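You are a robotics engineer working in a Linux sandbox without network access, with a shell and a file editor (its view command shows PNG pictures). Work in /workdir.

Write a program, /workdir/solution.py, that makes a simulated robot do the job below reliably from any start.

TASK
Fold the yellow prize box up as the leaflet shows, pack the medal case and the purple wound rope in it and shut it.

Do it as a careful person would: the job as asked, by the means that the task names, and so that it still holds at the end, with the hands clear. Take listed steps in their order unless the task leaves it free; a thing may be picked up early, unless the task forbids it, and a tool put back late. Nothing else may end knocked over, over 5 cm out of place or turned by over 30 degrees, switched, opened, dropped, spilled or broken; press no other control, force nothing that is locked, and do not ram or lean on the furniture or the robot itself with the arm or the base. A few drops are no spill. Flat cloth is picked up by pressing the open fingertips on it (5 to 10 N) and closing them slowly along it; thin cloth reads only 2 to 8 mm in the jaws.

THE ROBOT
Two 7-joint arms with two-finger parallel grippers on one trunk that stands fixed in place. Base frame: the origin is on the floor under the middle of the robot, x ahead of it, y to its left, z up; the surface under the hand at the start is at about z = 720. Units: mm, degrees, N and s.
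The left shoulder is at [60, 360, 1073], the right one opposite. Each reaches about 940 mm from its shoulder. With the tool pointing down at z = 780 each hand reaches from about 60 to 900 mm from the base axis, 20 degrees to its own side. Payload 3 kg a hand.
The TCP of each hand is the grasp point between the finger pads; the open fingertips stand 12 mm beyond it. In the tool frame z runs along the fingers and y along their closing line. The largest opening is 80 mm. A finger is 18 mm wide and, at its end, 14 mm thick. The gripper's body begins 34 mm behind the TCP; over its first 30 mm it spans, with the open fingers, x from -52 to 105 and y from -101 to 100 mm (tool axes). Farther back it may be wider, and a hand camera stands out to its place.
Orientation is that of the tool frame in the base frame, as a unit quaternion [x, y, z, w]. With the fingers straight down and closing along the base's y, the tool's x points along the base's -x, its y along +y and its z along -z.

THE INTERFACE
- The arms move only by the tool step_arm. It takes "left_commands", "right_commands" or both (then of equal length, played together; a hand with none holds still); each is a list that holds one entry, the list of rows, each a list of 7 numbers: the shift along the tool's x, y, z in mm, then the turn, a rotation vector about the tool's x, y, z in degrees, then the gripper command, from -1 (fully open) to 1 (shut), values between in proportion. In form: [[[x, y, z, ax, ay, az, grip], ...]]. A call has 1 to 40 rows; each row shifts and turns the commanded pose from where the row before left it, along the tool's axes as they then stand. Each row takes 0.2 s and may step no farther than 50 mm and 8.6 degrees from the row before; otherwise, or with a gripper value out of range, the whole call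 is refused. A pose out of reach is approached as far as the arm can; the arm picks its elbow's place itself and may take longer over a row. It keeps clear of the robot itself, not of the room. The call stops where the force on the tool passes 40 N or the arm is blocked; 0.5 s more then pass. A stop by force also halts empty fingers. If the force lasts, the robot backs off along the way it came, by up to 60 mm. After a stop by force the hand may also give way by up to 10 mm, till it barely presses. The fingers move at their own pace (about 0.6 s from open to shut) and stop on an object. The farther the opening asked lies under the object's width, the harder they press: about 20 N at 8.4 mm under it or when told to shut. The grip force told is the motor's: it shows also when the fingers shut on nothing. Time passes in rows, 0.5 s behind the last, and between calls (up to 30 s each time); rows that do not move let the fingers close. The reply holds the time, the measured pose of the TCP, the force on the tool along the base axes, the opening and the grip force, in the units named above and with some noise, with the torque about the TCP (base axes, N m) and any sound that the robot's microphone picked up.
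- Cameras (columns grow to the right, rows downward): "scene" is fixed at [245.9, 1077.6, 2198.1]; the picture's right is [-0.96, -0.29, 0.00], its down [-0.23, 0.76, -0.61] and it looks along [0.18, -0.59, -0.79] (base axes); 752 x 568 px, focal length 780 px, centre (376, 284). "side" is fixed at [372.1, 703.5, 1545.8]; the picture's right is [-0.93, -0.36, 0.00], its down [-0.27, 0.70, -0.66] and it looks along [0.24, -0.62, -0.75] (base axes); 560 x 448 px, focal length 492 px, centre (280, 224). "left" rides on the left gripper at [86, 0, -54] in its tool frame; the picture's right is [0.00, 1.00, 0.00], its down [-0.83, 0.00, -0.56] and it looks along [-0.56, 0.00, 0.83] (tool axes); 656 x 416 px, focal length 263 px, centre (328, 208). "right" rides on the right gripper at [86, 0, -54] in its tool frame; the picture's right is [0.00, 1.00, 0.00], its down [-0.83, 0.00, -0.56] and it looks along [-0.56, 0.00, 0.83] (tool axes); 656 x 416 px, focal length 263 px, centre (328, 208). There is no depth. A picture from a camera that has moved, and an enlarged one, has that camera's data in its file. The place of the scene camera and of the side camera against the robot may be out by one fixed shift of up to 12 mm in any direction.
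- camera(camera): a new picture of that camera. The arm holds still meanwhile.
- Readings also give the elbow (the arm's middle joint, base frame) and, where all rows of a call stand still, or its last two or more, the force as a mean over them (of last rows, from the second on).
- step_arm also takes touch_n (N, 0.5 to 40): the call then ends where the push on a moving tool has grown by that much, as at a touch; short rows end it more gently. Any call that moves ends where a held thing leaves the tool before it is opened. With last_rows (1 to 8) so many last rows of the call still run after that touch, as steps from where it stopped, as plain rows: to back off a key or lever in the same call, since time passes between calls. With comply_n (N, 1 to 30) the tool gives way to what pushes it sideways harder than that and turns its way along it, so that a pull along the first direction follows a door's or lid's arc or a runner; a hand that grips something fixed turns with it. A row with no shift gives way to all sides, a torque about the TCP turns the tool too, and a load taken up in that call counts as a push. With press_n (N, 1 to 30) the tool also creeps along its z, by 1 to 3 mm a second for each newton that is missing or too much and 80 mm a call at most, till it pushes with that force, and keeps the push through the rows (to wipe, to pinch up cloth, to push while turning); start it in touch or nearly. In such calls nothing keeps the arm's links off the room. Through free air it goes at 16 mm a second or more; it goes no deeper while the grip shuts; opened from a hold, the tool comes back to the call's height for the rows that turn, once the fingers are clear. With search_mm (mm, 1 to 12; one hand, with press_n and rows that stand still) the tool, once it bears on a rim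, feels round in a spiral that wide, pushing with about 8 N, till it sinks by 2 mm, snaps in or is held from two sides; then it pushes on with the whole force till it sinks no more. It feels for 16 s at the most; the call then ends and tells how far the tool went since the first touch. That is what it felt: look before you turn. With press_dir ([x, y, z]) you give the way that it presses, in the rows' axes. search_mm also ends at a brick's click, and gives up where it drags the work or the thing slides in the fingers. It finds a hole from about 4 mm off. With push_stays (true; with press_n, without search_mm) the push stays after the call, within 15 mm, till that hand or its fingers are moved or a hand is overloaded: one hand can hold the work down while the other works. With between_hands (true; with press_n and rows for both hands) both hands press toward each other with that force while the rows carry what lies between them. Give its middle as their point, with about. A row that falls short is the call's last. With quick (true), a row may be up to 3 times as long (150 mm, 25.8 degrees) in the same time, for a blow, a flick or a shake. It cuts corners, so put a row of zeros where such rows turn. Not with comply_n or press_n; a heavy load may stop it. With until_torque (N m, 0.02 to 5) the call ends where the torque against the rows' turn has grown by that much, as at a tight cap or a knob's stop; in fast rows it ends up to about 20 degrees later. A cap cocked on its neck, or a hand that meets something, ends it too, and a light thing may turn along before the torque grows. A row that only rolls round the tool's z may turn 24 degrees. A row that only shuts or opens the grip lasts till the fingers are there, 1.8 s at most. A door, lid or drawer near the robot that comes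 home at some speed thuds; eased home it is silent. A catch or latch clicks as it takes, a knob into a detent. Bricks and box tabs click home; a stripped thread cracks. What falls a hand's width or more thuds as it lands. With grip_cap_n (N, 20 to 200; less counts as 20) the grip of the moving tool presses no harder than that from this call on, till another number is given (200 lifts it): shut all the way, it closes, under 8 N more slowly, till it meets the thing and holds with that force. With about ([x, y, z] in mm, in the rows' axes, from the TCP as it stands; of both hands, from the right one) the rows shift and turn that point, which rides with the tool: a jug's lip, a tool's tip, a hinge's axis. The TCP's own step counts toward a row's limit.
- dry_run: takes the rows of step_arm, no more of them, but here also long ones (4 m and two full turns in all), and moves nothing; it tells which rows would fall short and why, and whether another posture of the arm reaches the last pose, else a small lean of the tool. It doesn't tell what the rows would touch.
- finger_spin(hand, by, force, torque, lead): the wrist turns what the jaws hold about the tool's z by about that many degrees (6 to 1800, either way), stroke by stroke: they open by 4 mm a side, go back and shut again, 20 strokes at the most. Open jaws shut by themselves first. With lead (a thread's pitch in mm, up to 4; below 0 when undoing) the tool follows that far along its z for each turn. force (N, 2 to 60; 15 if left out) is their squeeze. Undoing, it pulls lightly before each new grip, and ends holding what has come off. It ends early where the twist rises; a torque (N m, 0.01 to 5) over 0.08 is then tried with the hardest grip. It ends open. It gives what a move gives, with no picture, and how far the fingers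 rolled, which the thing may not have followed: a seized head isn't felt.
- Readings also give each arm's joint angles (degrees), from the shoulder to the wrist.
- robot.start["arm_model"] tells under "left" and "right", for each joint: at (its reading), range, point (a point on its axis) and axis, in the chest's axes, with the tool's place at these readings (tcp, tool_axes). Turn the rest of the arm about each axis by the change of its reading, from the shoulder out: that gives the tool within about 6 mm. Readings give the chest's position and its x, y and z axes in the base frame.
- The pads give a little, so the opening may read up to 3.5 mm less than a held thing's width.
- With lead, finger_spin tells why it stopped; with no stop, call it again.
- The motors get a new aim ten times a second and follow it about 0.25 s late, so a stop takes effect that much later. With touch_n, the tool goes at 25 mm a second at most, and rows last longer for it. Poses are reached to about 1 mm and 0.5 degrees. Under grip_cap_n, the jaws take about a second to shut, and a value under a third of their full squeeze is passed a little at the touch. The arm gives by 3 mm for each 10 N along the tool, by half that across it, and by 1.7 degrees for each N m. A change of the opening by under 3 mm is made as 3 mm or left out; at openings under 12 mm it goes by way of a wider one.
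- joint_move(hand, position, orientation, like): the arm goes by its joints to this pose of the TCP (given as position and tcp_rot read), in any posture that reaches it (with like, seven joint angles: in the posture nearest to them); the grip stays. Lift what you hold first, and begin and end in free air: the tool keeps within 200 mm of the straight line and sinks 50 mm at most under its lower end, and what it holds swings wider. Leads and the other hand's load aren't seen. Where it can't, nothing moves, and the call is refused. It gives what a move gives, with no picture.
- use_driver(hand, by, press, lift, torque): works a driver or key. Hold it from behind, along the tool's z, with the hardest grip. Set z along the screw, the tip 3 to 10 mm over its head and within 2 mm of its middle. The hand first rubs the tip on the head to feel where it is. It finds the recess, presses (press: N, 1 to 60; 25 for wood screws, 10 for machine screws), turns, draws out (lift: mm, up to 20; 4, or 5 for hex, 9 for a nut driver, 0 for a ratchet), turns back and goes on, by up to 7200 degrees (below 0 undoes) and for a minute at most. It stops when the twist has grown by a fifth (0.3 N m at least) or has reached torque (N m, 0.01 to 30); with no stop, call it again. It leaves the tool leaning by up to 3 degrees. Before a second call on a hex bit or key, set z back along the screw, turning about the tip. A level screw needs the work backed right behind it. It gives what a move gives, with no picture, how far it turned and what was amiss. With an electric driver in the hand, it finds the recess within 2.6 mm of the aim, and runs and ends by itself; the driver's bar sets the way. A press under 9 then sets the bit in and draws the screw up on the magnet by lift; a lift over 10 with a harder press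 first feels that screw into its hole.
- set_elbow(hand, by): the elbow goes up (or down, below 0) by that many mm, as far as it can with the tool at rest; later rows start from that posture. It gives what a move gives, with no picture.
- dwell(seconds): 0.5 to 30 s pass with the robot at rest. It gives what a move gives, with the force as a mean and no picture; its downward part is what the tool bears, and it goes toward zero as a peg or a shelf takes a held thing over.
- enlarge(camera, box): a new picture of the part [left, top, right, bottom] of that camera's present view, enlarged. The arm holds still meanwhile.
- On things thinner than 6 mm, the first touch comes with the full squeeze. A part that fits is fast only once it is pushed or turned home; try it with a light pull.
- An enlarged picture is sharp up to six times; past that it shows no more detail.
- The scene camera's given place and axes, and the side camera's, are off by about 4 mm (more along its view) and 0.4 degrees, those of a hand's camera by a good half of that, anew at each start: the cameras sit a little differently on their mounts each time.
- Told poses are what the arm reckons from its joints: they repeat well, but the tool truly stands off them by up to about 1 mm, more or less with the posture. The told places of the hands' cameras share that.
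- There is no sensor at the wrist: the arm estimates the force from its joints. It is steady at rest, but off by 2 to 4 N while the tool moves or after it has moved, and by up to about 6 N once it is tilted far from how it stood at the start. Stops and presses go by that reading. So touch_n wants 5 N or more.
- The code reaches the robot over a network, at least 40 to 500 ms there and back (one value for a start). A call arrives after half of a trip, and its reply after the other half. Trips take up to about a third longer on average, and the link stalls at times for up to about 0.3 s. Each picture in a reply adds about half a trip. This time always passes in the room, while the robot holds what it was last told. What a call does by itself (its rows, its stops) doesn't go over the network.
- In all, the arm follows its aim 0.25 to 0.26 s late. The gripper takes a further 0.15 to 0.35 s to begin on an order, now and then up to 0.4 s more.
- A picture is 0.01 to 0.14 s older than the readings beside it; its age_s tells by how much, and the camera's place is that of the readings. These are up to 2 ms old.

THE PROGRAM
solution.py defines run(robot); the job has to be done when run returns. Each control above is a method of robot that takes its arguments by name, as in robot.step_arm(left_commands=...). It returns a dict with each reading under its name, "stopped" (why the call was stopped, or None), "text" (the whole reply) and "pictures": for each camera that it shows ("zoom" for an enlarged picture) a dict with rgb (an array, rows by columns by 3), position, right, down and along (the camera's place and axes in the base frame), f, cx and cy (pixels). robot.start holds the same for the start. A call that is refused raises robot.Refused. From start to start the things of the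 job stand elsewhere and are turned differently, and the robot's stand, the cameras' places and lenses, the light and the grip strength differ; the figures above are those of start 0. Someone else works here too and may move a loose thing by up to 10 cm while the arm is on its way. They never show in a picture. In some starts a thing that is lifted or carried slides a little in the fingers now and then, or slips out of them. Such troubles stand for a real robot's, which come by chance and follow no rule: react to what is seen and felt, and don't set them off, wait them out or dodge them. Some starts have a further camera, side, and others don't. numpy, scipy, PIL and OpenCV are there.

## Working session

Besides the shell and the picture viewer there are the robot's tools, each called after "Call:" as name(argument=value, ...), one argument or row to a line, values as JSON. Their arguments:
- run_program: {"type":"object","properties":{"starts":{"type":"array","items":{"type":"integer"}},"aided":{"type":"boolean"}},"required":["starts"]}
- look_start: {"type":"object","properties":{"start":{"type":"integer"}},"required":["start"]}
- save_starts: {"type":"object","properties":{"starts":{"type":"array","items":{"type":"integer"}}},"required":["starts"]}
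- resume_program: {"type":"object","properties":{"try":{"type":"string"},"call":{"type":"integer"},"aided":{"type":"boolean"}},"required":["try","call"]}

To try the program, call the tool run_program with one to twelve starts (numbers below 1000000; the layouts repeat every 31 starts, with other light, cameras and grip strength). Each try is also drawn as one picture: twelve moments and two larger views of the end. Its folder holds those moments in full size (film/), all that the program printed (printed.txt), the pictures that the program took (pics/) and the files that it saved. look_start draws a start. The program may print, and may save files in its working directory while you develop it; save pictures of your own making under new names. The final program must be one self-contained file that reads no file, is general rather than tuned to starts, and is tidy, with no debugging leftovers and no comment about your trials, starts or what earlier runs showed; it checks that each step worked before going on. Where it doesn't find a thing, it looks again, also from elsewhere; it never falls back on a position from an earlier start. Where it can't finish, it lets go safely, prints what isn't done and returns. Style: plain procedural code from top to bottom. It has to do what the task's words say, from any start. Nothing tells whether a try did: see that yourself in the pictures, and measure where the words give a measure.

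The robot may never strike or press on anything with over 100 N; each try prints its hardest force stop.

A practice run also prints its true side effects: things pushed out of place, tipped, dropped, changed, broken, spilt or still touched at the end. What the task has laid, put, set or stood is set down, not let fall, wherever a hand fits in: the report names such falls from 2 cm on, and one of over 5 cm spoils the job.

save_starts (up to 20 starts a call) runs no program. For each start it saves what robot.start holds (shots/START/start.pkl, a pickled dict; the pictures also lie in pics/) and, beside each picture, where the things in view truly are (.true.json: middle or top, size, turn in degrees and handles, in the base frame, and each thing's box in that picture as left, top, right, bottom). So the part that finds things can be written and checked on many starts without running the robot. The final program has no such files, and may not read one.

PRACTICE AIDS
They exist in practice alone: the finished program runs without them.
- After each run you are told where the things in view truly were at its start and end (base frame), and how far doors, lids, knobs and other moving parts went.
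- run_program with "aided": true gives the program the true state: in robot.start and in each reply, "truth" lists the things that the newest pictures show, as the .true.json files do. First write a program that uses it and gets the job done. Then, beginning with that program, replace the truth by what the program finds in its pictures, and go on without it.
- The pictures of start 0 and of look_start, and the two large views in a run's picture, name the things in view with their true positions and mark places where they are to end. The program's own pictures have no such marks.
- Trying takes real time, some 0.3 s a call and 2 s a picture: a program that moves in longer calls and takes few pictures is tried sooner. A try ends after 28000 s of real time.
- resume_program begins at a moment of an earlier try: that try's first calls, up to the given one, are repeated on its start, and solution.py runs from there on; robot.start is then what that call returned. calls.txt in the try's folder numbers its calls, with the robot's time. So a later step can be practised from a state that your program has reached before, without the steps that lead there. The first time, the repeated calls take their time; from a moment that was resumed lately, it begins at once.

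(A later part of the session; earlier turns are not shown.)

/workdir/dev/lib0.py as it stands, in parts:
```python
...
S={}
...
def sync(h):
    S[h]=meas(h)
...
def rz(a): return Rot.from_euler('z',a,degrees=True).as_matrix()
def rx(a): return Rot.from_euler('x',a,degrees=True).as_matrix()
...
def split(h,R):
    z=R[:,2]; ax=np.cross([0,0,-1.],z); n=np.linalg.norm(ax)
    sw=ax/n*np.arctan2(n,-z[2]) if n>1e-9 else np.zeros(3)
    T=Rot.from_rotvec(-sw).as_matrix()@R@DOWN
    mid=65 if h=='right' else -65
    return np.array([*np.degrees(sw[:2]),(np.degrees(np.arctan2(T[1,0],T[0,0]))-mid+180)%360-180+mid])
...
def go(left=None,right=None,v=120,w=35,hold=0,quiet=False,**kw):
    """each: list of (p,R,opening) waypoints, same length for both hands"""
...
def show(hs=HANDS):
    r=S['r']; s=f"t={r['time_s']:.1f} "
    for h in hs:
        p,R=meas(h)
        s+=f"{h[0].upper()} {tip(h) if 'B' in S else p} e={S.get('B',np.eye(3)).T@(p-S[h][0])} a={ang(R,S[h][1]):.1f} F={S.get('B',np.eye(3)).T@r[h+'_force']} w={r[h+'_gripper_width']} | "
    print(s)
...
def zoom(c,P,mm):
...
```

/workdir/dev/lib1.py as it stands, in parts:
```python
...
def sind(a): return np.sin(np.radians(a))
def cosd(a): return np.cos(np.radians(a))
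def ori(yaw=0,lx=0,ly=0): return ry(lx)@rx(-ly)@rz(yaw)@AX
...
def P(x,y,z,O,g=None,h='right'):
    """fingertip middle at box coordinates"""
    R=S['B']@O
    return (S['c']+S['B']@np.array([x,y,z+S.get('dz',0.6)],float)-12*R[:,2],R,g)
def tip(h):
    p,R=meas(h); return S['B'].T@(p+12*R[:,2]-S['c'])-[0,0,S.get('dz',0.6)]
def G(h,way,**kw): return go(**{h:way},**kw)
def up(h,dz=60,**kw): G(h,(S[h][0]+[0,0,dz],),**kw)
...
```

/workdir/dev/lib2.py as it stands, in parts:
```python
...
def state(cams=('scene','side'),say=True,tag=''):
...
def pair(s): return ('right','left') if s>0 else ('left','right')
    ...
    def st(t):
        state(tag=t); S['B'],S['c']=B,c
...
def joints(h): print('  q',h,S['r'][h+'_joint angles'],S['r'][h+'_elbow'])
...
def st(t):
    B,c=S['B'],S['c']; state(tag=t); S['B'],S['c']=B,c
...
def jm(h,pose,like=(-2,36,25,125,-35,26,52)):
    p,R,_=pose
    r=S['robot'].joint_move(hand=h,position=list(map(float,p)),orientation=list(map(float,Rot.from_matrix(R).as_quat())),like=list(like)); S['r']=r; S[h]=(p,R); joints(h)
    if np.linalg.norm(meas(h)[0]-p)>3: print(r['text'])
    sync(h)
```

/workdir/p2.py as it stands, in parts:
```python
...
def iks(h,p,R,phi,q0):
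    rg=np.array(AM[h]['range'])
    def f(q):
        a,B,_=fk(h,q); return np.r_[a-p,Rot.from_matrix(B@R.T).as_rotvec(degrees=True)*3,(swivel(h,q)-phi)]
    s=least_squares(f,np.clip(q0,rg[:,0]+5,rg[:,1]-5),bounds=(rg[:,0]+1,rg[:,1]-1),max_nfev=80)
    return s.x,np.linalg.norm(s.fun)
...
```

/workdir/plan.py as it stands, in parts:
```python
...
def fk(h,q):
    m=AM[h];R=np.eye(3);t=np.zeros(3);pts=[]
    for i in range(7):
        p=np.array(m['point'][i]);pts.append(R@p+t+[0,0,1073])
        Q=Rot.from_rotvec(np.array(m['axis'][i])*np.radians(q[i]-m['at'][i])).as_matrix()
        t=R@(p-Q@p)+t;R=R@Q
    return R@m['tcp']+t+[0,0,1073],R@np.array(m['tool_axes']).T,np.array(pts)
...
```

View /workdir/pics/mo.png

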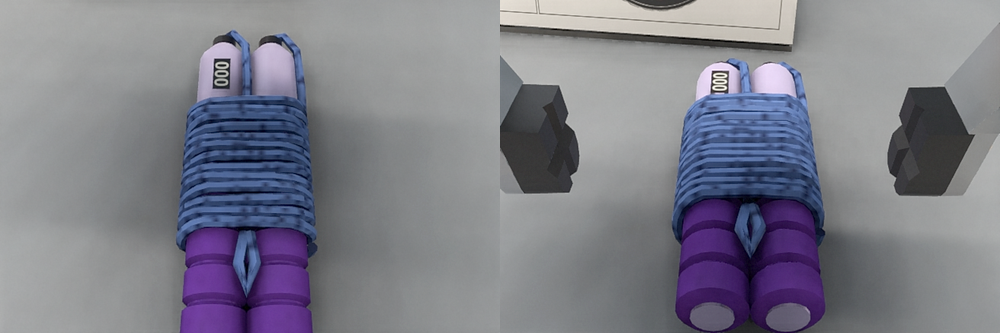

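```bash
cd /workdir; cat plan.py | tail -60; cat p2.py; tail -5 runs/079_start18/calls.txt; cat runs/080_start18/pics/005_zoom.json; cat shots/18/pics/*scene*.true.json | python3 -c "
import json,sys
d=json.load(sys.stdin)
d=d.get('things',d) if isinstance(d,dict) else d
for x in d:
    if 'box ' not in x['name'] or 'lid' in x['name'] or 'tuck' in x['name']: print(x)
"
```

```text
        R,t=place(n,A); out.append(SAM[n]@R.T+t); lab+=[n]*len(SAM[n])
    return np.vstack(out),np.array(lab)
from scipy.spatial import ConvexHull
def box(xs,ys,zs): return np.array([(x,y,z) for x in xs for y in ys for z in zs],float)
def cyl(r,z0,z1): return np.array([(r*cosd(a),r*sind(a),z) for a in range(0,360,30) for z in(z0,z1)])
_c={}
def parts(g):
    if g in _c: return _c[g]
    Pp={}
    for s,n in((1,'+'),(-1,'-')):
        y=lambda *v:[s*(g/2+a) for a in v]
        Pp['pad'+n]=np.vstack([box((-9,9),y(0,14.5),(-5,9)),box((-6,6),y(0,14.5),(12,))])
        Pp['fing'+n]=np.vstack([box((-9,9),y(8,15),(-5,)),box((-10.5,10.5),y(18,26),(-22,))])
        Pp['carr'+n]=box((-10.5,10.5),y(9,26),(-22,-36))
    Pp['body']=np.vstack([box((-17,17),(-92,92),(-34,)),box((-21,21),(-102,102),(-44,)),box((-24,24),(-102,102),(-65,)),box((-29,29),(-96,96),(-100,)),box((-29,29),(-85,85),(-111,))])
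    Pp['block']=box((-53,-30),(-17,17),(-45,-82))
    Pp['cam']=np.array([(x,y,z) for x,z in((96,-46),(111,-68),(91,-82),(76,-60)) for y in(-21,21)],float)
    Pp['brack']=np.array([(x,y,z) for x,z in((84,-68),(91,-82),(28,-95),(28,-86)) for y in(-12,12)],float)
    Pp['link7']=cyl(45,-111,-165)
    Pp['pilot']=box((-38,38),(-92,92),(-115,-150))
    Pp['link6']=cyl(50,-165,-270)
    _c[g]={k:(v,ConvexHull(v).equations) for k,v in Pp.items()}
    return _c[g]
def clear(tp,O,g,pts,lab=None,skip=(),table=True,detail=False):
    """tp: fingertip middle, O: tool axes, both in the box frame"""
    q=(pts-(np.array(tp)-12*O[:,2]))@O; res={}
    near=np.linalg.norm(q-[0,0,-110],axis=1)<230
    q=q[near]
    for k,(v,e) in parts(g).items():
        d=(q@e[:,:3].T+e[:,3]).max(1)-1.4 if len(q) else np.array([99.])
        i=d.argmin(); best=(d[i],lab[near][i] if lab is not None and len(q) else '')
        if k.rstrip('+-') in skip or k in skip: best=(99,'')
        z=((v-[0,0,12])@O[2]+tp[2]).min()-3
        if table and z<best[0] and not k.startswith('pad'): best=(z,'table')
        res[k]=best
    if detail: return res
    k=min(res,key=lambda k:res[k][0]); return res[k][0],k,res[k][1]
def handpts(tp,O,g):
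    out=[]
    for k,(v,e) in parts(g).items():
        H=ConvexHull(v)
        for s in H.simplices:
            for w in [(a,b,6-a-b) for a in range(7) for b in range(7-a)]: out.append(np.array(w)/6@v[s])
    return (np.array(out)-[0,0,12])@O.T+tp
AM=pickle.load(open('shots/18/start.pkl','rb'))['arm_model']
def fk(h,q):
    m=AM[h];R=np.eye(3);t=np.zeros(3);pts=[]
    for i in range(7):
        p=np.array(m['point'][i]);pts.append(R@p+t+[0,0,1073])
        Q=Rot.from_rotvec(np.array(m['axis'][i])*np.radians(q[i]-m['at'][i])).as_matrix()
        t=R@(p-Q@p)+t;R=R@Q
    return R@m['tcp']+t+[0,0,1073],R@np.array(m['tool_axes']).T,np.array(pts)
def ik(h,p,R,q0=None):
    rg=np.array(AM[h]['range']);q0=np.array([10,20,10,125,0,45,-40.]) if q0 is None else np.array(q0,float)
    def f(q):
        a,B,_=fk(h,q); return np.r_[a-p,Rot.from_matrix(B@R.T).as_rotvec(degrees=True)*3,(q-q0)*.01]
    s=least_squares(f,np.clip(q0,rg[:,0]+5,rg[:,1]-5),bounds=(rg[:,0]+3,rg[:,1]-3),max_nfev=60)
    return s.x,np.linalg.norm(s.fun[:6])
def world(tp,O,c=(480,0),yaw=-90):
    B=rz(yaw);R=B@O; return np.array([*c,720.])+B@tp-12*R[:,2],R
exec(open('plan.py').read())
for h in ('left',):
    print(AM[h]['at'],AM[h]['range']); 
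    print(np.array(AM[h]['point'])); print(np.round(np.array(AM[h]['axis']),2))
def swivel(h,q):
    _,_,p=fk(h,q); s,e,w=p[1],p[3],p[5]
    u=(w-s)/np.linalg.norm(w-s); up=np.array([0,0,1.])-u*u[2]; up/=np.linalg.norm(up); out=np.cross(up,u)*(1 if h=='left' else -1)
    return np.degrees(np.arctan2((e-s)@out,(e-s)@up))
def iks(h,p,R,phi,q0):
    rg=np.array(AM[h]['range'])
    def f(q):
        a,B,_=fk(h,q); return np.r_[a-p,Rot.from_matrix(B@R.T).as_rotvec(degrees=True)*3,(swivel(h,q)-phi)]
    s=least_squares(f,np.clip(q0,rg[:,0]+5,rg[:,1]-5),bounds=(rg[:,0]+1,rg[:,1]-1),max_nfev=80)
    return s.x,np.linalg.norm(s.fun)
S['B']=rz(-90);S['c']=np.array([443,15,720.])
def earpose(b,g,s=-1,ear=90,Y=95,z=34,l0=64):
    R,t=place('bear'+'RL'[s<0],{'back':b,'bear'+'RL'[s<0]:ear})
    R0,_=place('bear'+'RL'[s<0],{'back':0,'bear'+'RL'[s<0]:90})
    return P(*(R@[s*(100+z-1.4),Y,1.4]+t),R@R0.T@ori(0,0,l0),g)
if __name__=='__main__':
  print(swivel('left',[-68.9,-58.6,122.8,138.5,107.3,23.6,-31.3]),swivel('left',[-97.8,-38.5,147.9,132.8,112.9,-1.2,-53.8]))
  for phi in (-20,0,20,40):
    q=np.array([-20,50,0,60,0,120,-20.])
    for b in (0,20,40,60,75,88):
        p,R,_=earpose(b,0); q,e=iks('left',p,R,phi,q); P_=fk('left',q)[2]
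        print(phi,b,q,round(e,1),P_[3],P_[5])
336 523.4 s camera
337 524.3 s step_arm
338 526.2 s step_arm
339 526.4 s camera
340 526.6 s camera
{"position": [540.1, 454.6, 914.3], "right": [-0.1224, 0.9925, -0.0028], "down": [0.8209, 0.1027, 0.5617], "along": [0.5578, 0.0665, -0.8274], "f": 614.6, "cx": 335.0, "cy": 250.1, "age_s": 0.039}{'name': 'yellow prize box', 'centre': [506.0, 49.0, 721.0], 'size': [206.0, 111.0, 3.0], 'yaw': -82.0, 'tilt': 0, 'foot_top_z': [720.0, 723.0], 'box': [350, 232, 435, 317]}
{'name': 'medal case', 'centre': [592.0, -296.0, 728.0], 'size': [52.0, 70.0, 17.0], 'yaw': 169.0, 'tilt': 0, 'foot_top_z': [720.0, 737.0], 'box': [305, 392, 351, 438]}
{'name': 'purple wound rope', 'centre': [644.0, 465.0, 736.0], 'size': [57.0, 144.0, 33.0], 'yaw': -83.0, 'tilt': 0, 'foot_top_z': [720.0, 753.0], 'box': [500, 168, 560, 200]}
{'name': 'yellow prize box right lid wing', 'centre': [696.0, -43.0, 721.0], 'handles': [[710.0, -67.0, 721.0]], 'moves': 'turns', 'axis': [-0.99, -0.13, 0.0], 'pivot': [692.0, -19.0, 721.0], 'now': 0.0, 'shut_open': [90.0, 0.0], 'box': [426, 326, 471, 365]}
{'name': 'yellow prize box left lid wing', 'centre': [666.0, 188.0, 721.0], 'handles': [[673.0, 215.0, 721.0]], 'moves': 'turns', 'axis': [0.99, 0.13, 0.0], 'pivot': [668.0, 163.0, 721.0], 'now': 0.0, 'shut_open': [90.0, 0.0], 'box': [461, 253, 501, 279]}
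```

```bash
cd /workdir; cat > p4.py <<'E'
exec(open('p2.py').read().split("if __name__")[0].replace("print(","(lambda *a:0)("))
S['B']=rz(-90);S['c']=np.array([538,16,720.])
def side(s,psi=0,l=90): return rx(psi)@ori(-90*s,s*l)
def best(h,pose,q0=(-2,36,25,125,-35,26,52),phi=10):
    p,R,_=pose; out=None
    for q in (q0,(0,20,0,120,90,90,0),(0,20,0,120,-90,90,0),(0,20,0,120,-90,90,-120),(0,20,0,120,90,90,-120)):
        x,e=iks(h,p,R,phi,np.array(q,float))
        if e<1: return x
    return None
if __name__=='__main__':
  for yaw in (-90,):
    S['B']=rz(yaw)
    for phi in (0,25):
      for psi in (-65,-30,0,45,90,110):
        q=best('right',P(66,30,190,side(1,psi)),phi=phi); print(yaw,phi,psi,q,None if q is None else fk('right',q)[2][[3,5]].ravel())
      print('holder',best('left',P(-97,0,79,side(-1,0,85)),phi=phi))
E
python3 p4.py
```

```text
-90 0 -65 [ 10.9  31.6   0.  122.3  99.8  85.2  90.6] [ 291.7 -315.2 1298.8  530.  -269.1  990. ]
-90 0 -30 [ 10.9  31.6   0.  122.3  99.9  85.2  55.6] [ 291.7 -315.2 1298.8  530.  -269.1  990. ]
-90 0 0 [ 10.9  31.6   0.  122.3  99.9  85.2  25.6] [ 291.7 -315.2 1298.8  530.  -269.1  990. ]
-90 0 45 [ 10.9  31.6   0.  122.3  99.9  85.2 -19.4] [ 291.7 -315.2 1298.8  530.  -269.1  990. ]
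-90 0 90 [ 10.9  31.6   0.  122.3  99.8  85.2 -64.4] [ 291.7 -315.2 1298.8  530.  -269.1  990. ]
-90 0 110 [ 10.9  31.6   0.  122.3  99.8  85.2 -84.4] [ 291.7 -315.2 1298.8  530.  -269.1  989.9]
holder [  4.6  42.3   0.  122.2  93.   84.   15.5]
-90 25 -65 [-26.6  40.1  40.3 122.1  85.2  65.   89.9] [ 308.8 -424.9 1274.4  531.  -269.1  990.4]
-90 25 -30 [-26.6  40.1  40.3 122.1  85.2  65.   54.9] [ 308.8 -424.9 1274.4  531.  -269.1  990.5]
-90 25 0 [-26.6  40.1  40.3 122.1  85.2  65.   24.9] [ 308.8 -424.9 1274.4  531.  -269.1  990.5]
-90 25 45 [-26.6  40.1  40.3 122.1  85.2  65.  -20.1] [ 308.8 -424.9 1274.4  531.  -269.1  990.5]
-90 25 90 [-26.6  40.1  40.3 122.1  85.2  65.  -65.1] [ 308.8 -424.9 1274.4  531.  -269.1  990.4]
-90 25 110 [-26.6  40.1  40.3 122.1  85.2  65.  -85.1] [ 308.8 -424.9 1274.4  531.  -269.1  990.4]
holder [-26.9  48.8  31.7 122.5  77.9  63.8  16.9]
```

```bash
cd /workdir; cat >> dev/lib2.py <<'E'
def side(s,psi=0,l=90): return rx(psi)@ori(-90*s,s*l)
def topdown(o,t,f=18):
    """hand o presses on the top of the side wall at side t"""
    O=side(t,0,86)
    G(o,[P(t*98,0,84,O,70)],quiet=True)
    G(o,P(t*98,0,70,O,70)+(8,),touch_n=5,quiet=True); print('top',tip(o))
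    G(o,(S[o][0]-[0,0,(f-6)*.17],),v=6,hold=2)
def wing(s,gap_=8):
    h,o=pair(s); n='wing'+'RL'[s<0]; S['moving']=[n]; O=side(s); z=130; g=80
    def at(b,r=35,dy=0):
        k=1.4+7*abs(cosd(b))
        return P(s*(92+r*cosd(b)+k*sind(b)),55.5-r*sind(b)+k*cosd(b)+7+g/2+dy,z,O,g)
    G(h,[at(0,80,10),at(0,35,10)],quiet=True)
    G(h,[at(b) for b in range(0,91,10)],v=60,quiet=True); st('90')
    G(h,[at(b) for b in range(100,141,10)],v=60,quiet=True); st('140'); show()
    X=s*tip(h)[0]; Yf=tip(h)[1]-g/2
    G(h,[P(s*X,57-gg/2+(gg-(57-Yf))*(gg>57-Yf),z,O,gg) for gg in (70,60,50,40,30,22,15,gap_)],v=40,hold=15,quiet=True); st('squeezed'); show()
    G(h,[P(s*X,57-gg/2,z,O,gg) for gg in (20,40,60,80)]+[P(s*130,17,z,O,80)],v=50,quiet=True); st('free')
    S['moving']=[]
E
cat > dev/e31.py <<'E'
def job(robot):
    state(); S['rightg']=10; S['check']=0
    G('right',(None,None,30),hold=3,quiet=True); up('right',70,quiet=True); state(tag='up'); S['check']=1
    go(left=P(-170,-20,130,ori(0,-20),70),right=P(170,-20,130,ori(0,20),70),quiet=True)
    go(left=P(-180,0,130,side(-1,0,86),70),right=P(180,20,130,side(1),80),quiet=True); joints('left'); joints('right')
    G('left',P(-130,0,84,side(-1,0,86),70),quiet=True)
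    topdown('left',-1)
    wing(1); joints('left'); joints('right')
    zoom('scene',S['c']+[0,0,100],200)
E
./m dev/e31.py
```

```text
(no output)
```

Call:
resume_program(
  try="runs/079_start18",
  call=338,
  aided=true,
)

```text
start 18: the program ran to its end; ended at 562 s after 27 calls; force stops 0; side effects: prize box left roll is still touched; prize box left side is still touched; picture: runs/081_start18/film.png
truly, at the start (base frame, mm): yellow prize box middle [506.0, 49.0, 721.0], turned -82.0 degrees; medal case middle [592.0, -296.0, 728.0], turned 169.0 degrees; yellow prize box inside top [510.0, 50.0, 723.0], turned -82.0 degrees; purple wound rope middle [644.0, 465.0, 736.0], turned -83.0 degrees; yellow prize box right inner wall middle [534.0, -159.0, 721.0], turned to 0.0 degrees (shut 90.0, open 0.0); yellow prize box right wall top middle [529.0, -123.0, 721.0], turned to 0.0 degrees (shut 90.0, open 0.0); yellow prize box right outer wall middle [524.0, -86.0, 721.0], turned to -0.0 degrees (shut 90.0, open 0.0); yellow prize box right front ear middle [436.0, -86.0, 721.0], turned to -0.0 degrees (shut 90.0, open 0.0); yellow prize box right back ear middle [609.0, -63.0, 721.0], turned to 0.0 degrees (shut 90.0, open 0.0); yellow prize box left inner wall middle [479.0, 258.0, 721.0], turned to 0.0 degrees (shut 90.0, open 0.0); yellow prize box left wall top middle [484.0, 222.0, 721.0], turned to 0.0 degrees (shut 90.0, open 0.0); yellow prize box right lid wing middle [696.0, -43.0, 721.0], turned to 0.0 degrees (shut 90.0, open 0.0); yellow prize box left back ear middle [577.0, 184.0, 721.0], turned to 0.0 degrees (shut 90.0, open 0.0); yellow prize box left outer wall middle [488.0, 185.0, 721.0], turned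 to -0.0 degrees (shut 90.0, open 0.0); yellow prize box front wall middle [418.0, 38.0, 721.0], turned to 0.0 degrees (shut 90.0, open 0.0); yellow prize box left lid wing middle [666.0, 188.0, 721.0], turned to 0.0 degrees (shut 90.0, open 0.0)
truly, at the end (base frame, mm): yellow prize box middle [503.0, 41.0, 722.0], turned -114.0 degrees; medal case middle [592.0, -296.0, 728.0], turned 169.0 degrees; yellow prize box inside top [507.0, 39.0, 724.0], turned -114.0 degrees; purple wound rope middle [644.0, 465.0, 736.0], turned -83.0 degrees; yellow prize box left wall top middle [544.0, 133.0, 789.0], turned to 86.1 degrees (shut 90.0, open 0.0); yellow prize box left inner wall middle [543.0, 129.0, 756.0], turned to 94.0 degrees (shut 90.0, open 0.0); yellow prize box left outer wall middle [545.0, 136.0, 755.0], turned to 89.6 degrees (shut 90.0, open 0.0); yellow prize box left front ear middle [515.0, 145.0, 754.0], turned to 89.5 degrees (shut 90.0, open 0.0); yellow prize box right lid wing middle [503.0, -86.0, 844.0], turned to 2.1 degrees (shut 90.0, open 0.0); yellow prize box left lid wing middle [599.0, 127.0, 842.0], turned to -1.4 degrees (shut 90.0, open 0.0); yellow prize box lid middle [551.0, 20.0, 843.0], turned to 1.5 degrees (shut 90.0, open 0.0); yellow prize box back wall middle [554.0, 19.0, 756.0], turned to 91.0 degrees (shut 90.0, open 0.0); yellow prize box front wall middle [453.0, 63.0, 755.0], turned to 89.5 degrees (shut 90.0, open 0.0); yellow prize box right back ear middle [491.0, -63.0, 754.0], turned to 89.5 degrees (shut 90.0, open 0.0); yellow prize box right wall top middle [463.0, -51.0, 790.0], turned to 90.2 degrees (shut 90.0, open 0.0); yellow prize box right outer wall middle [462.0, -54.0, 757.0], turned to 89.6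 degrees (shut 90.0, open 0.0)
truly, parts that move: yellow prize box right inner wall turns from 90 (shut) to 0 (open) degrees: 0 at the start, 0 to 112.9 on the way, 89.1 at the end; yellow prize box right wall top turns from 90 (shut) to 0 (open) degrees: 0 at the start, 0 to 98 on the way, 90.2 at the end; yellow prize box right outer wall turns from 90 (shut) to 0 (open) degrees: -0 at the start, -0 to 90.4 on the way, 89.6 at the end; yellow prize box right front ear turns from 90 (shut) to 0 (open) degrees: -0 at the start, -0 to 90 on the way, 89.5 at the end; yellow prize box right back ear turns from 90 (shut) to 0 (open) degrees: 0 at the start, 0 to 90.1 on the way, 89.5 at the end; yellow prize box left inner wall turns from 90 (shut) to 0 (open) degrees: 0 at the start, 0 to 94.2 on the way, 94 at the end; yellow prize box left wall top turns from 90 (shut) to 0 (open) degrees: 0 at the start, 0 to 86.7 on the way, 86.1 at the end; yellow prize box right lid wing turns from 90 (shut) to 0 (open) degrees: 0 at the start, 0 to 9 on the way, 2.1 at the end
 [] t=527 box [538.6  16. ] -90.9 tilt 1 back=89 bearR=90 fearR=90 front=89 innerR=89 outerL=90 outerR=90 topL=85 topR=91
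 [up] t=532 box [538.3  16.2] -90.9 tilt 0 back=89 bearR=90 fearR=90 front=89 innerR=89 outerL=90 outerR=90 topL=85 topR=90
  q left [-65.7, 63.6, 59.2, 129.0, 41.9, 48.3, 37.6] [248.9, 606.0, 1176.0]
  q right [-35.3, 46.0, 33.1, 123.0, 72.8, 70.8, 21.8] [311.0, -482.1, 1243.0]
  CARD -4 left carr- wingL 1 of 2
  CARD -3 left carr- wingL 0 of 9
   >> stopped in row 6 (left hand): the force on the tool changed by as much as was asked; the commanded pose now lies on the row's line, as far along as th
top [-97.    0.3  78.8]
  CARD -2 left carr- wingL 0 of 2
t=544.3 L [-97.2   0.3  78.5] e=[-0.2 -0.   1.7] a=0.3 F=[0.6 0.7 6.3] w=70.2 | 
 [90] t=549 box [522.   32.5] -103.4 tilt 0 back=91 bearR=90 fearL=90 fearR?=90 front=89 innerL=94 innerR?=89 lid=2 outerL=90 outerR?=90 topL=86 topR=90 wingR=4
 [140] t=552 box [527.   48.6] -103.0 tilt 0 back=91 bearR=90 fearL=90 fearR?=90 front=90 innerL=94 innerR?=89 outerL=90 outerR?=90 topL=86 topR=90 wingL=1 wingR=3
t=551.5 L [-105.4    4.    76.8] e=[-8.5  3.4  0. ] a=1.6 F=[-11.8   2.2   5.3] w=70.5 | R [ 77.2  75.  129.6] e=[ 7.6  0.4 -0.3] a=1.5 F=[16.1 -2.2  3.4] w=79.8 | 
 [squeezed] t=558 box [519.6  46.8] -106.5 tilt 0 back=91 bearR=90 fearL=90 fearR?=90 front=90 innerL=94 innerR?=89 lid=1 outerL=90 outerR?=90 topL=86 topR=90 wingL=3 wingR=9
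t=557.7 L [-100.2    1.4   76.9] e=[-3.2  1.   0.1] a=0.5 F=[-5.4  0.9  2.4] w=70.2 | R [ 78.9  52.7 129.4] e=[ 1.7 -0.2 -0.6] a=0.4 F=[4.7 0.4 0.4] w=8.6 | 
 [free] t=561 box [503.5  41. ] -113.7 tilt 0 back=91 bearR=90 fearL=90 fearR?=90 front=90 innerL=94 innerR?=89 lid=2 outerL=90 outerR=90 topL=86 topR=90 wingL=-1 wingR=2
  q left [-54.9, 74.4, 57.5, 124.7, 44.1, 38.6, 31.8] [299.1, 579.1, 1115.9]
  q right [-31.8, 46.0, 36.4, 123.3, 78.2, 67.0, 20.1] [318.0, -462.1, 1245.2]
```

```bash
cd /workdir; cat runs/081_start18/calls.txt | tail -30 | tr '\n' ';'; cat >> dev/lib2.py <<'E'
def topdown(o,t,f=25,Y=-6):
    """hand o presses on the top of the side wall at side t"""
    O=side(t,0,86)
    G(o,[P(t*97,Y,84,O,70),P(t*97,Y,80,O,70)+(15,)],quiet=True)
    G(o,(None,),press_n=f,push_stays=True,hold=8,press_dir=list(map(float,S[o][1].T@[0,0,-1.])))
E
cat > dev/e31.py <<'E'
def job(robot):
    state()
    G('left',P(-130,-6,84,side(-1,0,86),70),quiet=True)
    topdown('left',-1)
    wing(1); joints('left'); joints('right')
    zoom('scene',S['c']+[0,0,100],200)
E
./m dev/e31.py
```

```text
336 524.4 s camera;337 525.4 s step_arm;338 527.4 s step_arm;339 527.6 s camera;340 527.9 s camera;341 530.6 s step_arm;342 531.9 s step_arm;343 532.0 s camera;344 532.3 s camera;345 534.1 s step_arm;346 538.4 s step_arm;347 539.8 s step_arm;348 540.8 s step_arm;349 542.8 s step_arm;350 544.3 s step_arm;351 546.6 s step_arm;352 549.3 s step_arm;353 549.5 s camera;354 549.7 s camera;355 551.5 s step_arm;356 551.6 s camera;357 551.9 s camera;358 557.7 s step_arm;359 557.9 s camera;360 558.1 s camera;361 560.9 s step_arm;362 561.1 s camera;363 561.4 s camera;364 561.6 s camera;365 561.9 s enlarge;
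```

Call:
resume_program(
  try="runs/081_start18",
  call=346,
  aided=true,
)

```text
start 18: the program ran to its end; ended at 562 s after 20 calls; force stops 0; side effects: prize box left roll is still touched; prize box left dust is still touched; picture: runs/082_start18/film.png
truly, at the start (base frame, mm): yellow prize box middle [506.0, 49.0, 721.0], turned -82.0 degrees; medal case middle [592.0, -296.0, 728.0], turned 169.0 degrees; yellow prize box inside top [510.0, 50.0, 723.0], turned -82.0 degrees; purple wound rope middle [644.0, 465.0, 736.0], turned -83.0 degrees; yellow prize box right inner wall middle [534.0, -159.0, 721.0], turned to 0.0 degrees (shut 90.0, open 0.0); yellow prize box right wall top middle [529.0, -123.0, 721.0], turned to 0.0 degrees (shut 90.0, open 0.0); yellow prize box right outer wall middle [524.0, -86.0, 721.0], turned to -0.0 degrees (shut 90.0, open 0.0); yellow prize box right front ear middle [436.0, -86.0, 721.0], turned to -0.0 degrees (shut 90.0, open 0.0); yellow prize box right back ear middle [609.0, -63.0, 721.0], turned to 0.0 degrees (shut 90.0, open 0.0); yellow prize box left inner wall middle [479.0, 258.0, 721.0], turned to 0.0 degrees (shut 90.0, open 0.0); yellow prize box left wall top middle [484.0, 222.0, 721.0], turned to 0.0 degrees (shut 90.0, open 0.0); yellow prize box right lid wing middle [696.0, -43.0, 721.0], turned to 0.0 degrees (shut 90.0, open 0.0); yellow prize box left back ear middle [577.0, 184.0, 721.0], turned to 0.0 degrees (shut 90.0, open 0.0); yellow prize box left outer wall middle [488.0, 185.0, 721.0], turned to -0.0 degrees (shut 90.0, open 0.0); yellow prize box front wall middle [418.0, 38.0, 721.0], turned to 0.0 degrees (shut 90.0, open 0.0); yellow prize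 box left lid wing middle [666.0, 188.0, 721.0], turned to 0.0 degrees (shut 90.0, open 0.0)
truly, at the end (base frame, mm): yellow prize box middle [538.0, 16.0, 721.0], turned -91.0 degrees; medal case middle [592.0, -296.0, 728.0], turned 169.0 degrees; yellow prize box inside top [542.0, 16.0, 723.0], turned -91.0 degrees; purple wound rope middle [644.0, 465.0, 736.0], turned -83.0 degrees; yellow prize box left wall top middle [540.0, 115.0, 788.0], turned to 93.2 degrees (shut 90.0, open 0.0); yellow prize box left outer wall middle [540.0, 119.0, 755.0], turned to 90.4 degrees (shut 90.0, open 0.0); yellow prize box left inner wall middle [540.0, 112.0, 755.0], turned to 87.1 degrees (shut 90.0, open 0.0); yellow prize box left front ear middle [509.0, 116.0, 754.0], turned to 90.0 degrees (shut 90.0, open 0.0); yellow prize box right lid wing middle [565.0, -75.0, 842.0], turned to 93.3 degrees (shut 90.0, open 0.0); yellow prize box left lid wing middle [595.0, 132.0, 842.0], turned to -2.0 degrees (shut 90.0, open 0.0); yellow prize box right wall top middle [536.0, -84.0, 789.0], turned to 90.1 degrees (shut 90.0, open 0.0); yellow prize box right outer wall middle [536.0, -88.0, 755.0], turned to 89.6 degrees (shut 90.0, open 0.0); yellow prize box right inner wall middle [536.0, -81.0, 756.0], turned to 89.3 degrees (shut 90.0, open 0.0); yellow prize box front wall middle [482.0, 17.0, 755.0], turned to 89.5 degrees (shut 90.0, open 0.0); yellow prize box lid middle [592.0, 15.0, 842.0], turned to 0.8 degrees (shut 90.0, open 0.0); yellow prize box back wall middle [593.0, 15.0, 755.0], turned to 90.5 degrees (shut 90.0, open 0.0)
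truly, parts that move: yellow prize box right inner wall turns from 90 (shut) to 0 (open) degrees: 0 at the start, 0 to 89.3 on the way, 89.3 at the end; yellow prize box right wall top turns from 90 (shut) to 0 (open) degrees: 0 at the start, 0 to 91.4 on the way, 90.1 at the end; yellow prize box right outer wall turns from 90 (shut) to 0 (open) degrees: -0 at the start, -0 to 89.6 on the way, 89.6 at the end; yellow prize box right front ear turns from 90 (shut) to 0 (open) degrees: -0 at the start, -0 to 89.5 on the way, 89.5 at the end; yellow prize box right back ear turns from 90 (shut) to 0 (open) degrees: 0 at the start, 0 to 0 on the way, 0 at the end; yellow prize box left inner wall turns from 90 (shut) to 0 (open) degrees: 0 at the start, 0 to 94.2 on the way, 87.1 at the end; yellow prize box left wall top turns from 90 (shut) to 0 (open) degrees: 0 at the start, 0 to 93.2 on the way, 93.2 at the end; yellow prize box right lid wing turns from 90 (shut) to 0 (open) degrees: 0 at the start, 0 to 169.6 on the way, 93.3 at the end
 [] t=538 box [538.4  16.1] -90.9 tilt 0 fearL=90 fearR=90 innerL=94 innerR=89 outerL=90 outerR=90 topL=85 topR=90
t=544.1 L [-95.5  -6.6  77.4] e=[ 1.5 -0.5 -2.7] a=1.0 F=[-1.8 -0.6 24.7] w=70.2 | 
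 [90] t=549 box [537.6  16.4] -91.4 tilt 1 back=91 fearL=90 fearR?=90 front=89 innerL=88 innerR=89 lid=3 outerL=90 outerR=90 topL=93 topR=90 wingL=-5 wingR=88
 [140] t=551 box [538.   16.3] -91.1 tilt 0 back?=91 fearL=90 fearR?=90 front=89 innerL=87 innerR=89 lid=-2 outerL=90 outerR=90 topL=93 topR=90 wingL=-1 wingR=136
t=551.1 L [-95.8  -6.6  77.3] e=[-0.3  0.1 -0.1] a=0.3 F=[-1.5  1.7 25.2] w=70.2 | R [ 69.7  73.5 129.8] e=[ 0.1 -1.3 -0.2] a=0.3 F=[ 0.3  0.4 -1. ] w=80.1 | 
 [squeezed] t=557 box [538.4  16. ] -90.8 tilt 0 back=90 fearL=90 fearR?=90 front?=89 innerL=87 innerR=89 lid=1 outerL=90 outerR=90 topL=93 topR=90 wingL=-1 wingR=170
t=557.0 L [-95.4  -6.4  77.3] e=[ 0.1  0.2 -0.1] a=0.0 F=[-1.2  2.5 25. ] w=69.7 | R [ 69.5  52.5 130.2] e=[-0.2 -0.5  0.2] a=0.3 F=[ 0.8  1.8 -0.3] w=7.3 | 
 [free] t=560 box [538.   15.7] -91.1 tilt 0 back?=90 fearL=90 fearR=90 front=90 innerL=87 innerR=89 lid=1 outerL=90 outerR=90 topL=93 topR=90 wingL=-2 wingR=93
  q left [-55.1, 74.6, 57.3, 125.1, 43.9, 39.2, 32.0] [297.9, 580.0, 1113.9]
  q right [-31.9, 45.9, 36.5, 123.5, 78.5, 66.8, 19.7] [318.0, -462.9, 1245.1]
```

```bash
cd /workdir; cat runs/082_start18/calls.txt | tail -6 | tr '\n' ';'; cat >> dev/lib2.py <<'E'
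def yz(a): return np.array([-sind(a),cosd(a)])
def sp(s,X,p,psi,g): return P(s*X,p[0],p[1],side(s,psi),g)
HINGE=np.array([55.5,68.4])
def tuckfold(s,top=86,d=42,rest=45):
    h,o=pair(s); S['moving']=['tuck']; H=HINGE+[0,107.7]
    at=lambda t,g,X=66:sp(s,X,H+d*yz(t),t,g)
    G(h,[at(0,30,130),at(0,30)],quiet=True)
    G(h,(None,None,0),hold=5,grip_cap_n=30); 
    G(h,[at(t,0) for t in [*range(0,top,10),top]],hold=10,quiet=True); st('tuck'); show()
    G(h,[at(t,0) for t in [*range(top,rest,-10),rest]],quiet=True)
    G(h,(None,None,24),hold=3,quiet=True)
    G(h,at(rest,24,120),quiet=True); st('free')
def vpose(s,al,t,a=42,b=42,out=0,X=64,dg=0):
    H=HINGE+107.7*yz(al)
    A=H-a*yz(al)+1.4*yz(al-90); B=H+b*yz(al+t)+1.4*yz(al+t-90)
    u=B-A; g=np.linalg.norm(u); psi=np.degrees(np.arctan2(-u[0],u[1]))-90; psi=(psi+180)%360-180
    return sp(s,X,(A+B)/2+(9+out)*yz(psi),psi,min(80,g+dg))
E
cat > dev/e32.py <<'E'
def job(robot):
    state(); S['leftg']=70; S['rightg']=80
    G('left',[P(-97,-6,90,side(-1,0,86)),P(-180,-6,100,side(-1,0,86)),P(-180,20,130,side(-1),80)],quiet=True)
    G('right',P(130,-6,90,side(1,0,86),70),quiet=True)
    state()
    topdown('right',1)
    wing(-1)
    tuckfold(-1); joints('left')
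    zoom('scene',S['c']+[0,0,100],200)
E
./m dev/e32.py
```

```text
361 557.4 s camera;362 560.4 s step_arm;363 560.6 s camera;364 560.8 s camera;365 561.1 s camera;366 561.4 s enlarge;
```

Call:
resume_program(
  try="runs/082_start18",
  call=364,
  aided=true,
)

```text
start 18: the program ran to its end; ended at 606 s after 33 calls; force stops 0; side effects: prize box right roll is still touched; picture: runs/083_start18/film.png
truly, at the start (base frame, mm): yellow prize box middle [506.0, 49.0, 721.0], turned -82.0 degrees; medal case middle [592.0, -296.0, 728.0], turned 169.0 degrees; yellow prize box inside top [510.0, 50.0, 723.0], turned -82.0 degrees; purple wound rope middle [644.0, 465.0, 736.0], turned -83.0 degrees; yellow prize box right inner wall middle [534.0, -159.0, 721.0], turned to 0.0 degrees (shut 90.0, open 0.0); yellow prize box right wall top middle [529.0, -123.0, 721.0], turned to 0.0 degrees (shut 90.0, open 0.0); yellow prize box right outer wall middle [524.0, -86.0, 721.0], turned to -0.0 degrees (shut 90.0, open 0.0); yellow prize box right front ear middle [436.0, -86.0, 721.0], turned to -0.0 degrees (shut 90.0, open 0.0); yellow prize box right back ear middle [609.0, -63.0, 721.0], turned to 0.0 degrees (shut 90.0, open 0.0); yellow prize box left inner wall middle [479.0, 258.0, 721.0], turned to 0.0 degrees (shut 90.0, open 0.0); yellow prize box left wall top middle [484.0, 222.0, 721.0], turned to 0.0 degrees (shut 90.0, open 0.0); yellow prize box right lid wing middle [696.0, -43.0, 721.0], turned to 0.0 degrees (shut 90.0, open 0.0); yellow prize box left back ear middle [577.0, 184.0, 721.0], turned to 0.0 degrees (shut 90.0, open 0.0); yellow prize box left outer wall middle [488.0, 185.0, 721.0], turned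 to -0.0 degrees (shut 90.0, open 0.0); yellow prize box front wall middle [418.0, 38.0, 721.0], turned to 0.0 degrees (shut 90.0, open 0.0); yellow prize box left lid wing middle [666.0, 188.0, 721.0], turned to 0.0 degrees (shut 90.0, open 0.0)
truly, at the end (base frame, mm): yellow prize box middle [539.0, 16.0, 721.0], turned -91.0 degrees; medal case middle [592.0, -296.0, 728.0], turned 169.0 degrees; yellow prize box inside top [543.0, 16.0, 723.0], turned -91.0 degrees; purple wound rope middle [644.0, 465.0, 736.0], turned -83.0 degrees; yellow prize box right wall top middle [537.0, -83.0, 788.0], turned to 94.1 degrees (shut 90.0, open 0.0); yellow prize box right outer wall middle [536.0, -87.0, 755.0], turned to 90.4 degrees (shut 90.0, open 0.0); yellow prize box right inner wall middle [537.0, -81.0, 755.0], turned to 86.2 degrees (shut 90.0, open 0.0); yellow prize box right lid wing middle [567.0, -75.0, 842.0], turned to 93.1 degrees (shut 90.0, open 0.0); yellow prize box right back ear middle [567.0, -85.0, 754.0], turned to 90.0 degrees (shut 90.0, open 0.0); yellow prize box left lid wing middle [571.0, 106.0, 842.0], turned to 93.7 degrees (shut 90.0, open 0.0); yellow prize box front wall middle [483.0, 17.0, 755.0], turned to 89.5 degrees (shut 90.0, open 0.0); yellow prize box lid middle [594.0, 15.0, 842.0], turned to 1.2 degrees (shut 90.0, open 0.0); yellow prize box back wall middle [595.0, 15.0, 755.0], turned to 89.8 degrees (shut 90.0, open 0.0); yellow prize box tuck flap middle [572.0, 15.0, 918.0], turned to 42.6 degrees (shut 90.0, open 0.0); yellow prize box left wall top middle [541.0, 116.0, 788.0], turned to 91.7 degrees (shut 90.0, open 0.0); yellow prize box left outer wall middle [541.0, 119.0, 755.0], turned to 89.6 degrees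 (shut 90.0, open 0.0)
truly, parts that move: yellow prize box right inner wall turns from 90 (shut) to 0 (open) degrees: 0 at the start, 0 to 89.3 on the way, 86.2 at the end; yellow prize box right wall top turns from 90 (shut) to 0 (open) degrees: 0 at the start, 0 to 94.1 on the way, 94.1 at the end; yellow prize box right outer wall turns from 90 (shut) to 0 (open) degrees: -0 at the start, -0 to 90.4 on the way, 90.4 at the end; yellow prize box right front ear turns from 90 (shut) to 0 (open) degrees: -0 at the start, -0 to 90 on the way, 90 at the end; yellow prize box right back ear turns from 90 (shut) to 0 (open) degrees: 0 at the start, 0 to 90 on the way, 90 at the end; yellow prize box left inner wall turns from 90 (shut) to 0 (open) degrees: 0 at the start, 0 to 94.2 on the way, 87.6 at the end; yellow prize box left wall top turns from 90 (shut) to 0 (open) degrees: 0 at the start, 0 to 93.2 on the way, 91.7 at the end; yellow prize box right lid wing turns from 90 (shut) to 0 (open) degrees: 0 at the start, 0 to 169.6 on the way, 93.1 at the end
 [] t=561 box [538.   15.8] -91.1 tilt 0 bearL=90 bearR=90 fearL=90 fearR=90 innerL=87 innerR=89 outerL=90 outerR=90 topL=93 topR=90 wingL=-2 wingR=93
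 [] t=565 box [538.6  15.6] -91.4 tilt 0 bearL=90 bearR=90 fearL=90 fearR=90 innerL=87 innerR=89 outerL=90 outerR=90 topL=92 topR=90 wingL=-2 wingR=93
t=569.7 R [95.7 -5.5 78. ] e=[-1.3  0.6 -2.1] a=0.6 F=[ 1.8 -2.9 24.7] w=70.2 | 
 [90] t=574 box [538.3  15.5] -91.0 tilt 1 bearL=90 bearR=90 fearL?=90 fearR=90 innerL=87 innerR=86 lid=2 outerL=90 outerR=90 topL=92 topR=94 wingL=87 wingR=93
 [140] t=577 box [538.9  15.7] -91.2 tilt 0 bearL=90 bearR=90 fearL?=90 fearR=90 innerL=87 innerR=86 lid=-2 outerL=90 outerR=90 topL=92 topR=94 wingL=136 wingR=93
t=576.7 L [-70.8  74.  121.7] e=[-1.3 -0.8 -8.2] a=0.5 F=[-2.3 -0.4  2.1] w=80.1 | R [95.7 -5.3 78. ] e=[-0.   0.2  0. ] a=0.2 F=[ 1.7 -1.3 24.3] w=70.2 | 
 [squeezed] t=582 box [539.   15.7] -91.1 tilt 0 bearL=90 bearR=90 fearL?=90 fearR=90 innerL=88 innerR=86 outerL=90 outerR=90 topL=92 topR=94 wingL=166 wingR=93
t=582.5 L [-72.5  52.3 121.3] e=[-1.7 -0.8 -8.5] a=0.8 F=[-0.2  0.3 -0.2] w=7.8 | R [95.6 -4.6 78. ] e=[-0.   0.8  0. ] a=0.3 F=[ 2.   0.2 23.9] w=69.7 | 
 [free] t=586 box [539.   15.8] -91.1 tilt 0 bearL=90 bearR=90 fearL=90 fearR=90 innerL=88 innerR=86 outerL=90 outerR=90 topL=92 topR=94 wingL=94 wingR=93
t=591.6 L [-66.8  55.3 209.5] e=[-0.8 -0.2 -8.5] a=0.6 F=[-0.9  1.1  3.7] w=2.6 | 
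 [tuck] t=598 box [538.9  16. ] -91.4 tilt 0 back=88 bearL?=90 bearR=90 fearL?=90 fearR=90 front=90 innerL?=88 innerR=86 lid=9 outerL?=90 outerR=90 topL=92 topR=94 tuck=80 wingL=94 wingR=93
t=597.9 L [-66.4  11.8 176.3] e=[-0.4 -1.9 -2.6] a=0.9 F=[-2.8 -4.4 18.1] w=2.6 | R [95.5 -4.6 78. ] e=[-0.1  0.8  0. ] a=0.3 F=[ 3.4  1.2 25.3] w=69.7 | 
 [free] t=604 box [538.9  16. ] -91.4 tilt 0 back=90 bearL?=90 bearR=90 fearL?=90 fearR=90 front=90 innerL?=88 innerR=86 lid=1 outerL?=90 outerR=90 topL=92 topR=94 tuck=43 wingL=94 wingR=93
  q left [-65.9, 71.7, 70.6, 128.7, 37.3, 40.3, 3.0] [257.1, 610.1, 1146.1]
```

```bash
cd /workdir; cat runs/083_start18/calls.txt | tail -6 | tr '\n' ';'; cat > dev/e33.py <<'E'
def job(robot):
    state(); S['leftg']=24; S['rightg']=70; s=-1; h='left'
    S['A'].update(back=90,front=90); S['moving']=['lid','tuck','wingL','wingR']
    V=lambda *a,**k:vpose(s,*a,**k)
    G(h,[V(1,43,out=10,X=125),V(1,43,out=10)],quiet=True); sync(h)
    G(h,V(1,43),v=30); st('in')
    for b in (((3,50),(5,58),(7,66),(9,74)),((11,82),(13,90),(15,98)),((17,104),(19,110),(21,116))):
        G(h,[V(*x) for x in b],v=15,w=10,hold=3); st(b[-1])
    for b in ((25,30,35,40),(45,50),(55,60,65)):
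        G(h,[V(x,116) for x in b],v=40,w=20,hold=1); st(b[-1])
    zoom('scene',S['c']+[0,0,100],200)
E
./m dev/e33.py
```

```text
392 603.2 s step_arm;393 604.5 s step_arm;394 604.7 s camera;395 605.0 s camera;396 605.2 s camera;397 605.4 s enlarge;
```

Call:
resume_program(
  try="runs/083_start18",
  call=395,
  aided=true,
)

```text
start 18: the program ran to its end; ended at 614 s after 5 calls; force stops 0; side effects: prize box right roll is still touched; picture: runs/084_start18/film.png
truly, at the start (base frame, mm): yellow prize box middle [506.0, 49.0, 721.0], turned -82.0 degrees; medal case middle [592.0, -296.0, 728.0], turned 169.0 degrees; yellow prize box inside top [510.0, 50.0, 723.0], turned -82.0 degrees; purple wound rope middle [644.0, 465.0, 736.0], turned -83.0 degrees; yellow prize box right inner wall middle [534.0, -159.0, 721.0], turned to 0.0 degrees (shut 90.0, open 0.0); yellow prize box right wall top middle [529.0, -123.0, 721.0], turned to 0.0 degrees (shut 90.0, open 0.0); yellow prize box right outer wall middle [524.0, -86.0, 721.0], turned to -0.0 degrees (shut 90.0, open 0.0); yellow prize box right front ear middle [436.0, -86.0, 721.0], turned to -0.0 degrees (shut 90.0, open 0.0); yellow prize box right back ear middle [609.0, -63.0, 721.0], turned to 0.0 degrees (shut 90.0, open 0.0); yellow prize box left inner wall middle [479.0, 258.0, 721.0], turned to 0.0 degrees (shut 90.0, open 0.0); yellow prize box left wall top middle [484.0, 222.0, 721.0], turned to 0.0 degrees (shut 90.0, open 0.0); yellow prize box right lid wing middle [696.0, -43.0, 721.0], turned to 0.0 degrees (shut 90.0, open 0.0); yellow prize box left back ear middle [577.0, 184.0, 721.0], turned to 0.0 degrees (shut 90.0, open 0.0); yellow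 prize box left outer wall middle [488.0, 185.0, 721.0], turned to -0.0 degrees (shut 90.0, open 0.0); yellow prize box front wall middle [418.0, 38.0, 721.0], turned to 0.0 degrees (shut 90.0, open 0.0); yellow prize box left lid wing middle [666.0, 188.0, 721.0], turned to 0.0 degrees (shut 90.0, open 0.0)
truly, at the end (base frame, mm): yellow prize box middle [539.0, 16.0, 721.0], turned -91.0 degrees; medal case middle [592.0, -296.0, 728.0], turned 169.0 degrees; yellow prize box inside top [543.0, 16.0, 723.0], turned -91.0 degrees; purple wound rope middle [644.0, 465.0, 736.0], turned -83.0 degrees; yellow prize box right wall top middle [537.0, -83.0, 788.0], turned to 94.1 degrees (shut 90.0, open 0.0); yellow prize box right outer wall middle [536.0, -87.0, 755.0], turned to 90.4 degrees (shut 90.0, open 0.0); yellow prize box right inner wall middle [537.0, -80.0, 755.0], turned to 86.2 degrees (shut 90.0, open 0.0); yellow prize box right front ear middle [505.0, -83.0, 754.0], turned to 90.0 degrees (shut 90.0, open 0.0); yellow prize box right lid wing middle [567.0, -75.0, 842.0], turned to 93.1 degrees (shut 90.0, open 0.0); yellow prize box right back ear middle [567.0, -85.0, 754.0], turned to 90.0 degrees (shut 90.0, open 0.0); yellow prize box left lid wing middle [571.0, 106.0, 842.0], turned to 93.7 degrees (shut 90.0, open 0.0); yellow prize box front wall middle [483.0, 17.0, 755.0], turned to 89.6 degrees (shut 90.0, open 0.0); yellow prize box left wall top middle [541.0, 116.0, 788.0], turned to 91.7 degrees (shut 90.0, open 0.0); yellow prize box lid middle [594.0, 15.0, 842.0], turned to 1.2 degrees (shut 90.0, open 0.0); yellow prize box back wall middle [595.0, 15.0, 755.0], turned to 89.8 degrees (shut 90.0, open 0.0); yellow prize box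 tuck flap middle [572.0, 15.0, 918.0], turned to 42.5 degrees (shut 90.0, open 0.0)
truly, parts that move: yellow prize box right inner wall turns from 90 (shut) to 0 (open) degrees: 0 at the start, 0 to 89.3 on the way, 86.2 at the end; yellow prize box right wall top turns from 90 (shut) to 0 (open) degrees: 0 at the start, 0 to 94.1 on the way, 94.1 at the end; yellow prize box right outer wall turns from 90 (shut) to 0 (open) degrees: -0 at the start, -0 to 90.4 on the way, 90.4 at the end; yellow prize box right front ear turns from 90 (shut) to 0 (open) degrees: -0 at the start, -0 to 90 on the way, 90 at the end; yellow prize box right back ear turns from 90 (shut) to 0 (open) degrees: 0 at the start, 0 to 90 on the way, 90 at the end; yellow prize box left inner wall turns from 90 (shut) to 0 (open) degrees: 0 at the start, 0 to 87.6 on the way, 87.6 at the end; yellow prize box left wall top turns from 90 (shut) to 0 (open) degrees: 0 at the start, 0 to 93.2 on the way, 91.7 at the end; yellow prize box right lid wing turns from 90 (shut) to 0 (open) degrees: 0 at the start, 0 to 93.3 on the way, 93.1 at the end
 [] t=605 box [538.9  16. ] -91.4 tilt 0 back=90 bearR=90 fearR=90 front=90 innerR=86 lid=1 outerR=90 topL=92 topR=94 tuck=43 wingL=94 wingR=93
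   >> left hand out of reach, approached as far as the arm can: row 36 (row 36: joint 2, 7 at its end (1 is at the shoulder); short by 2.0 mm and 7.0 degree
t=613.5 L [-123.5   57.8  179.2] e=[-59.5  -0.4   1.4] a=6.9 F=[0.4 1.2 0.9] w=78.8 | 
time_s: 613.5
left_position: [599.9, 150.1, 900.0]
left_tcp_rot: [0.704, -0.106, 0.086, 0.697]
left_force: [1.2, -0.4, 0.9]
left_wrist_torque: [-0.05, -0.18, -0.26]
left_gripper_width: 78.8
left_grasp_force: 0.1
left_joint angles: [-70.0, 98.7, 73.9, 122.7, -6.0, 36.9, -208.8]
left_elbow: [240.2, 623.0, 1003.1]
left hand out of reach, approached as far as the arm can: row 36 (row 36: joint 2, 7 at its end (1 is at the shoulder); short by 2.0 mm and 7.0 degrees)
right_position: [531.3, -91.6, 799.1]
right_tcp_rot: [0.519, 0.509, 0.491, -0.479]
right_force: [0.0, -3.1, 26.1]
right_still pressing with: 25
right_wrist_torque: [0.0, 0.22, 0.31]
right_gripper_width: 69.7
right_grasp_force: 0.1
right_joint angles: [-26.9, 51.7, 35.5, 122.7, 81.4, 60.7, 14.0]
right_elbow: [340.0, -447.9, 1215.9]
left joints allow a turn about the tool's z of: [0.0, -360.0]
chest position: [-0.6, -0.0, 1073.0]
chest axes: [[1.0, 0.0, 0.0005], [0.0, 1.0, -0.0001], [-0.0005, 0.0001, 1.0]]
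stops so far: 1, the hardest at 40 N
 [FAILED] t=614 box [538.9  16.1] -91.4 tilt 0 back=90 bearR=90 fearR=90 front=90 innerR=86 lid=1 outerR=90 topL=92 topR=94 tuck=42 wingL=94 wingR=93
```

```bash
cd /workdir; sed -i "s/mid=65 if h=='right' else -65/mid=-20 if h=='right' else 20/" dev/lib0.py; cat > dev/e33.py <<'E'
def job(robot):
    state(); S['leftg']=24; S['rightg']=70; s=-1; h='left'
    S['A'].update(back=90,front=90); S['moving']=['lid','tuck','wingL','wingR']
    V=lambda *a,**k:vpose(s,*a,**k)
    G(h,P(-150,30,200,side(s,0),80),quiet=True); jm(h,P(-150,30,200,side(s,0),80),(-5,35,15,122,95,80,25))
    G(h,[V(1,43,out=10,X=125),V(1,43,out=10)],quiet=True); sync(h); joints(h)
    G(h,V(1,43),v=30); st('in')
    for b in (((3,50),(5,58),(7,66),(9,74)),((11,82),(13,90),(15,98)),((17,104),(19,110),(21,116))):
        G(h,[V(*x) for x in b],v=15,w=10,hold=3); st(b[-1])
    for b in ((25,30,35,40),(45,50),(55,60,65)):
        G(h,[V(x,116) for x in b],v=40,w=20,hold=1); st(b[-1])
    zoom('scene',S['c']+[0,0,100],200)
E
./m dev/e33.py
```

```text
(no output)
```

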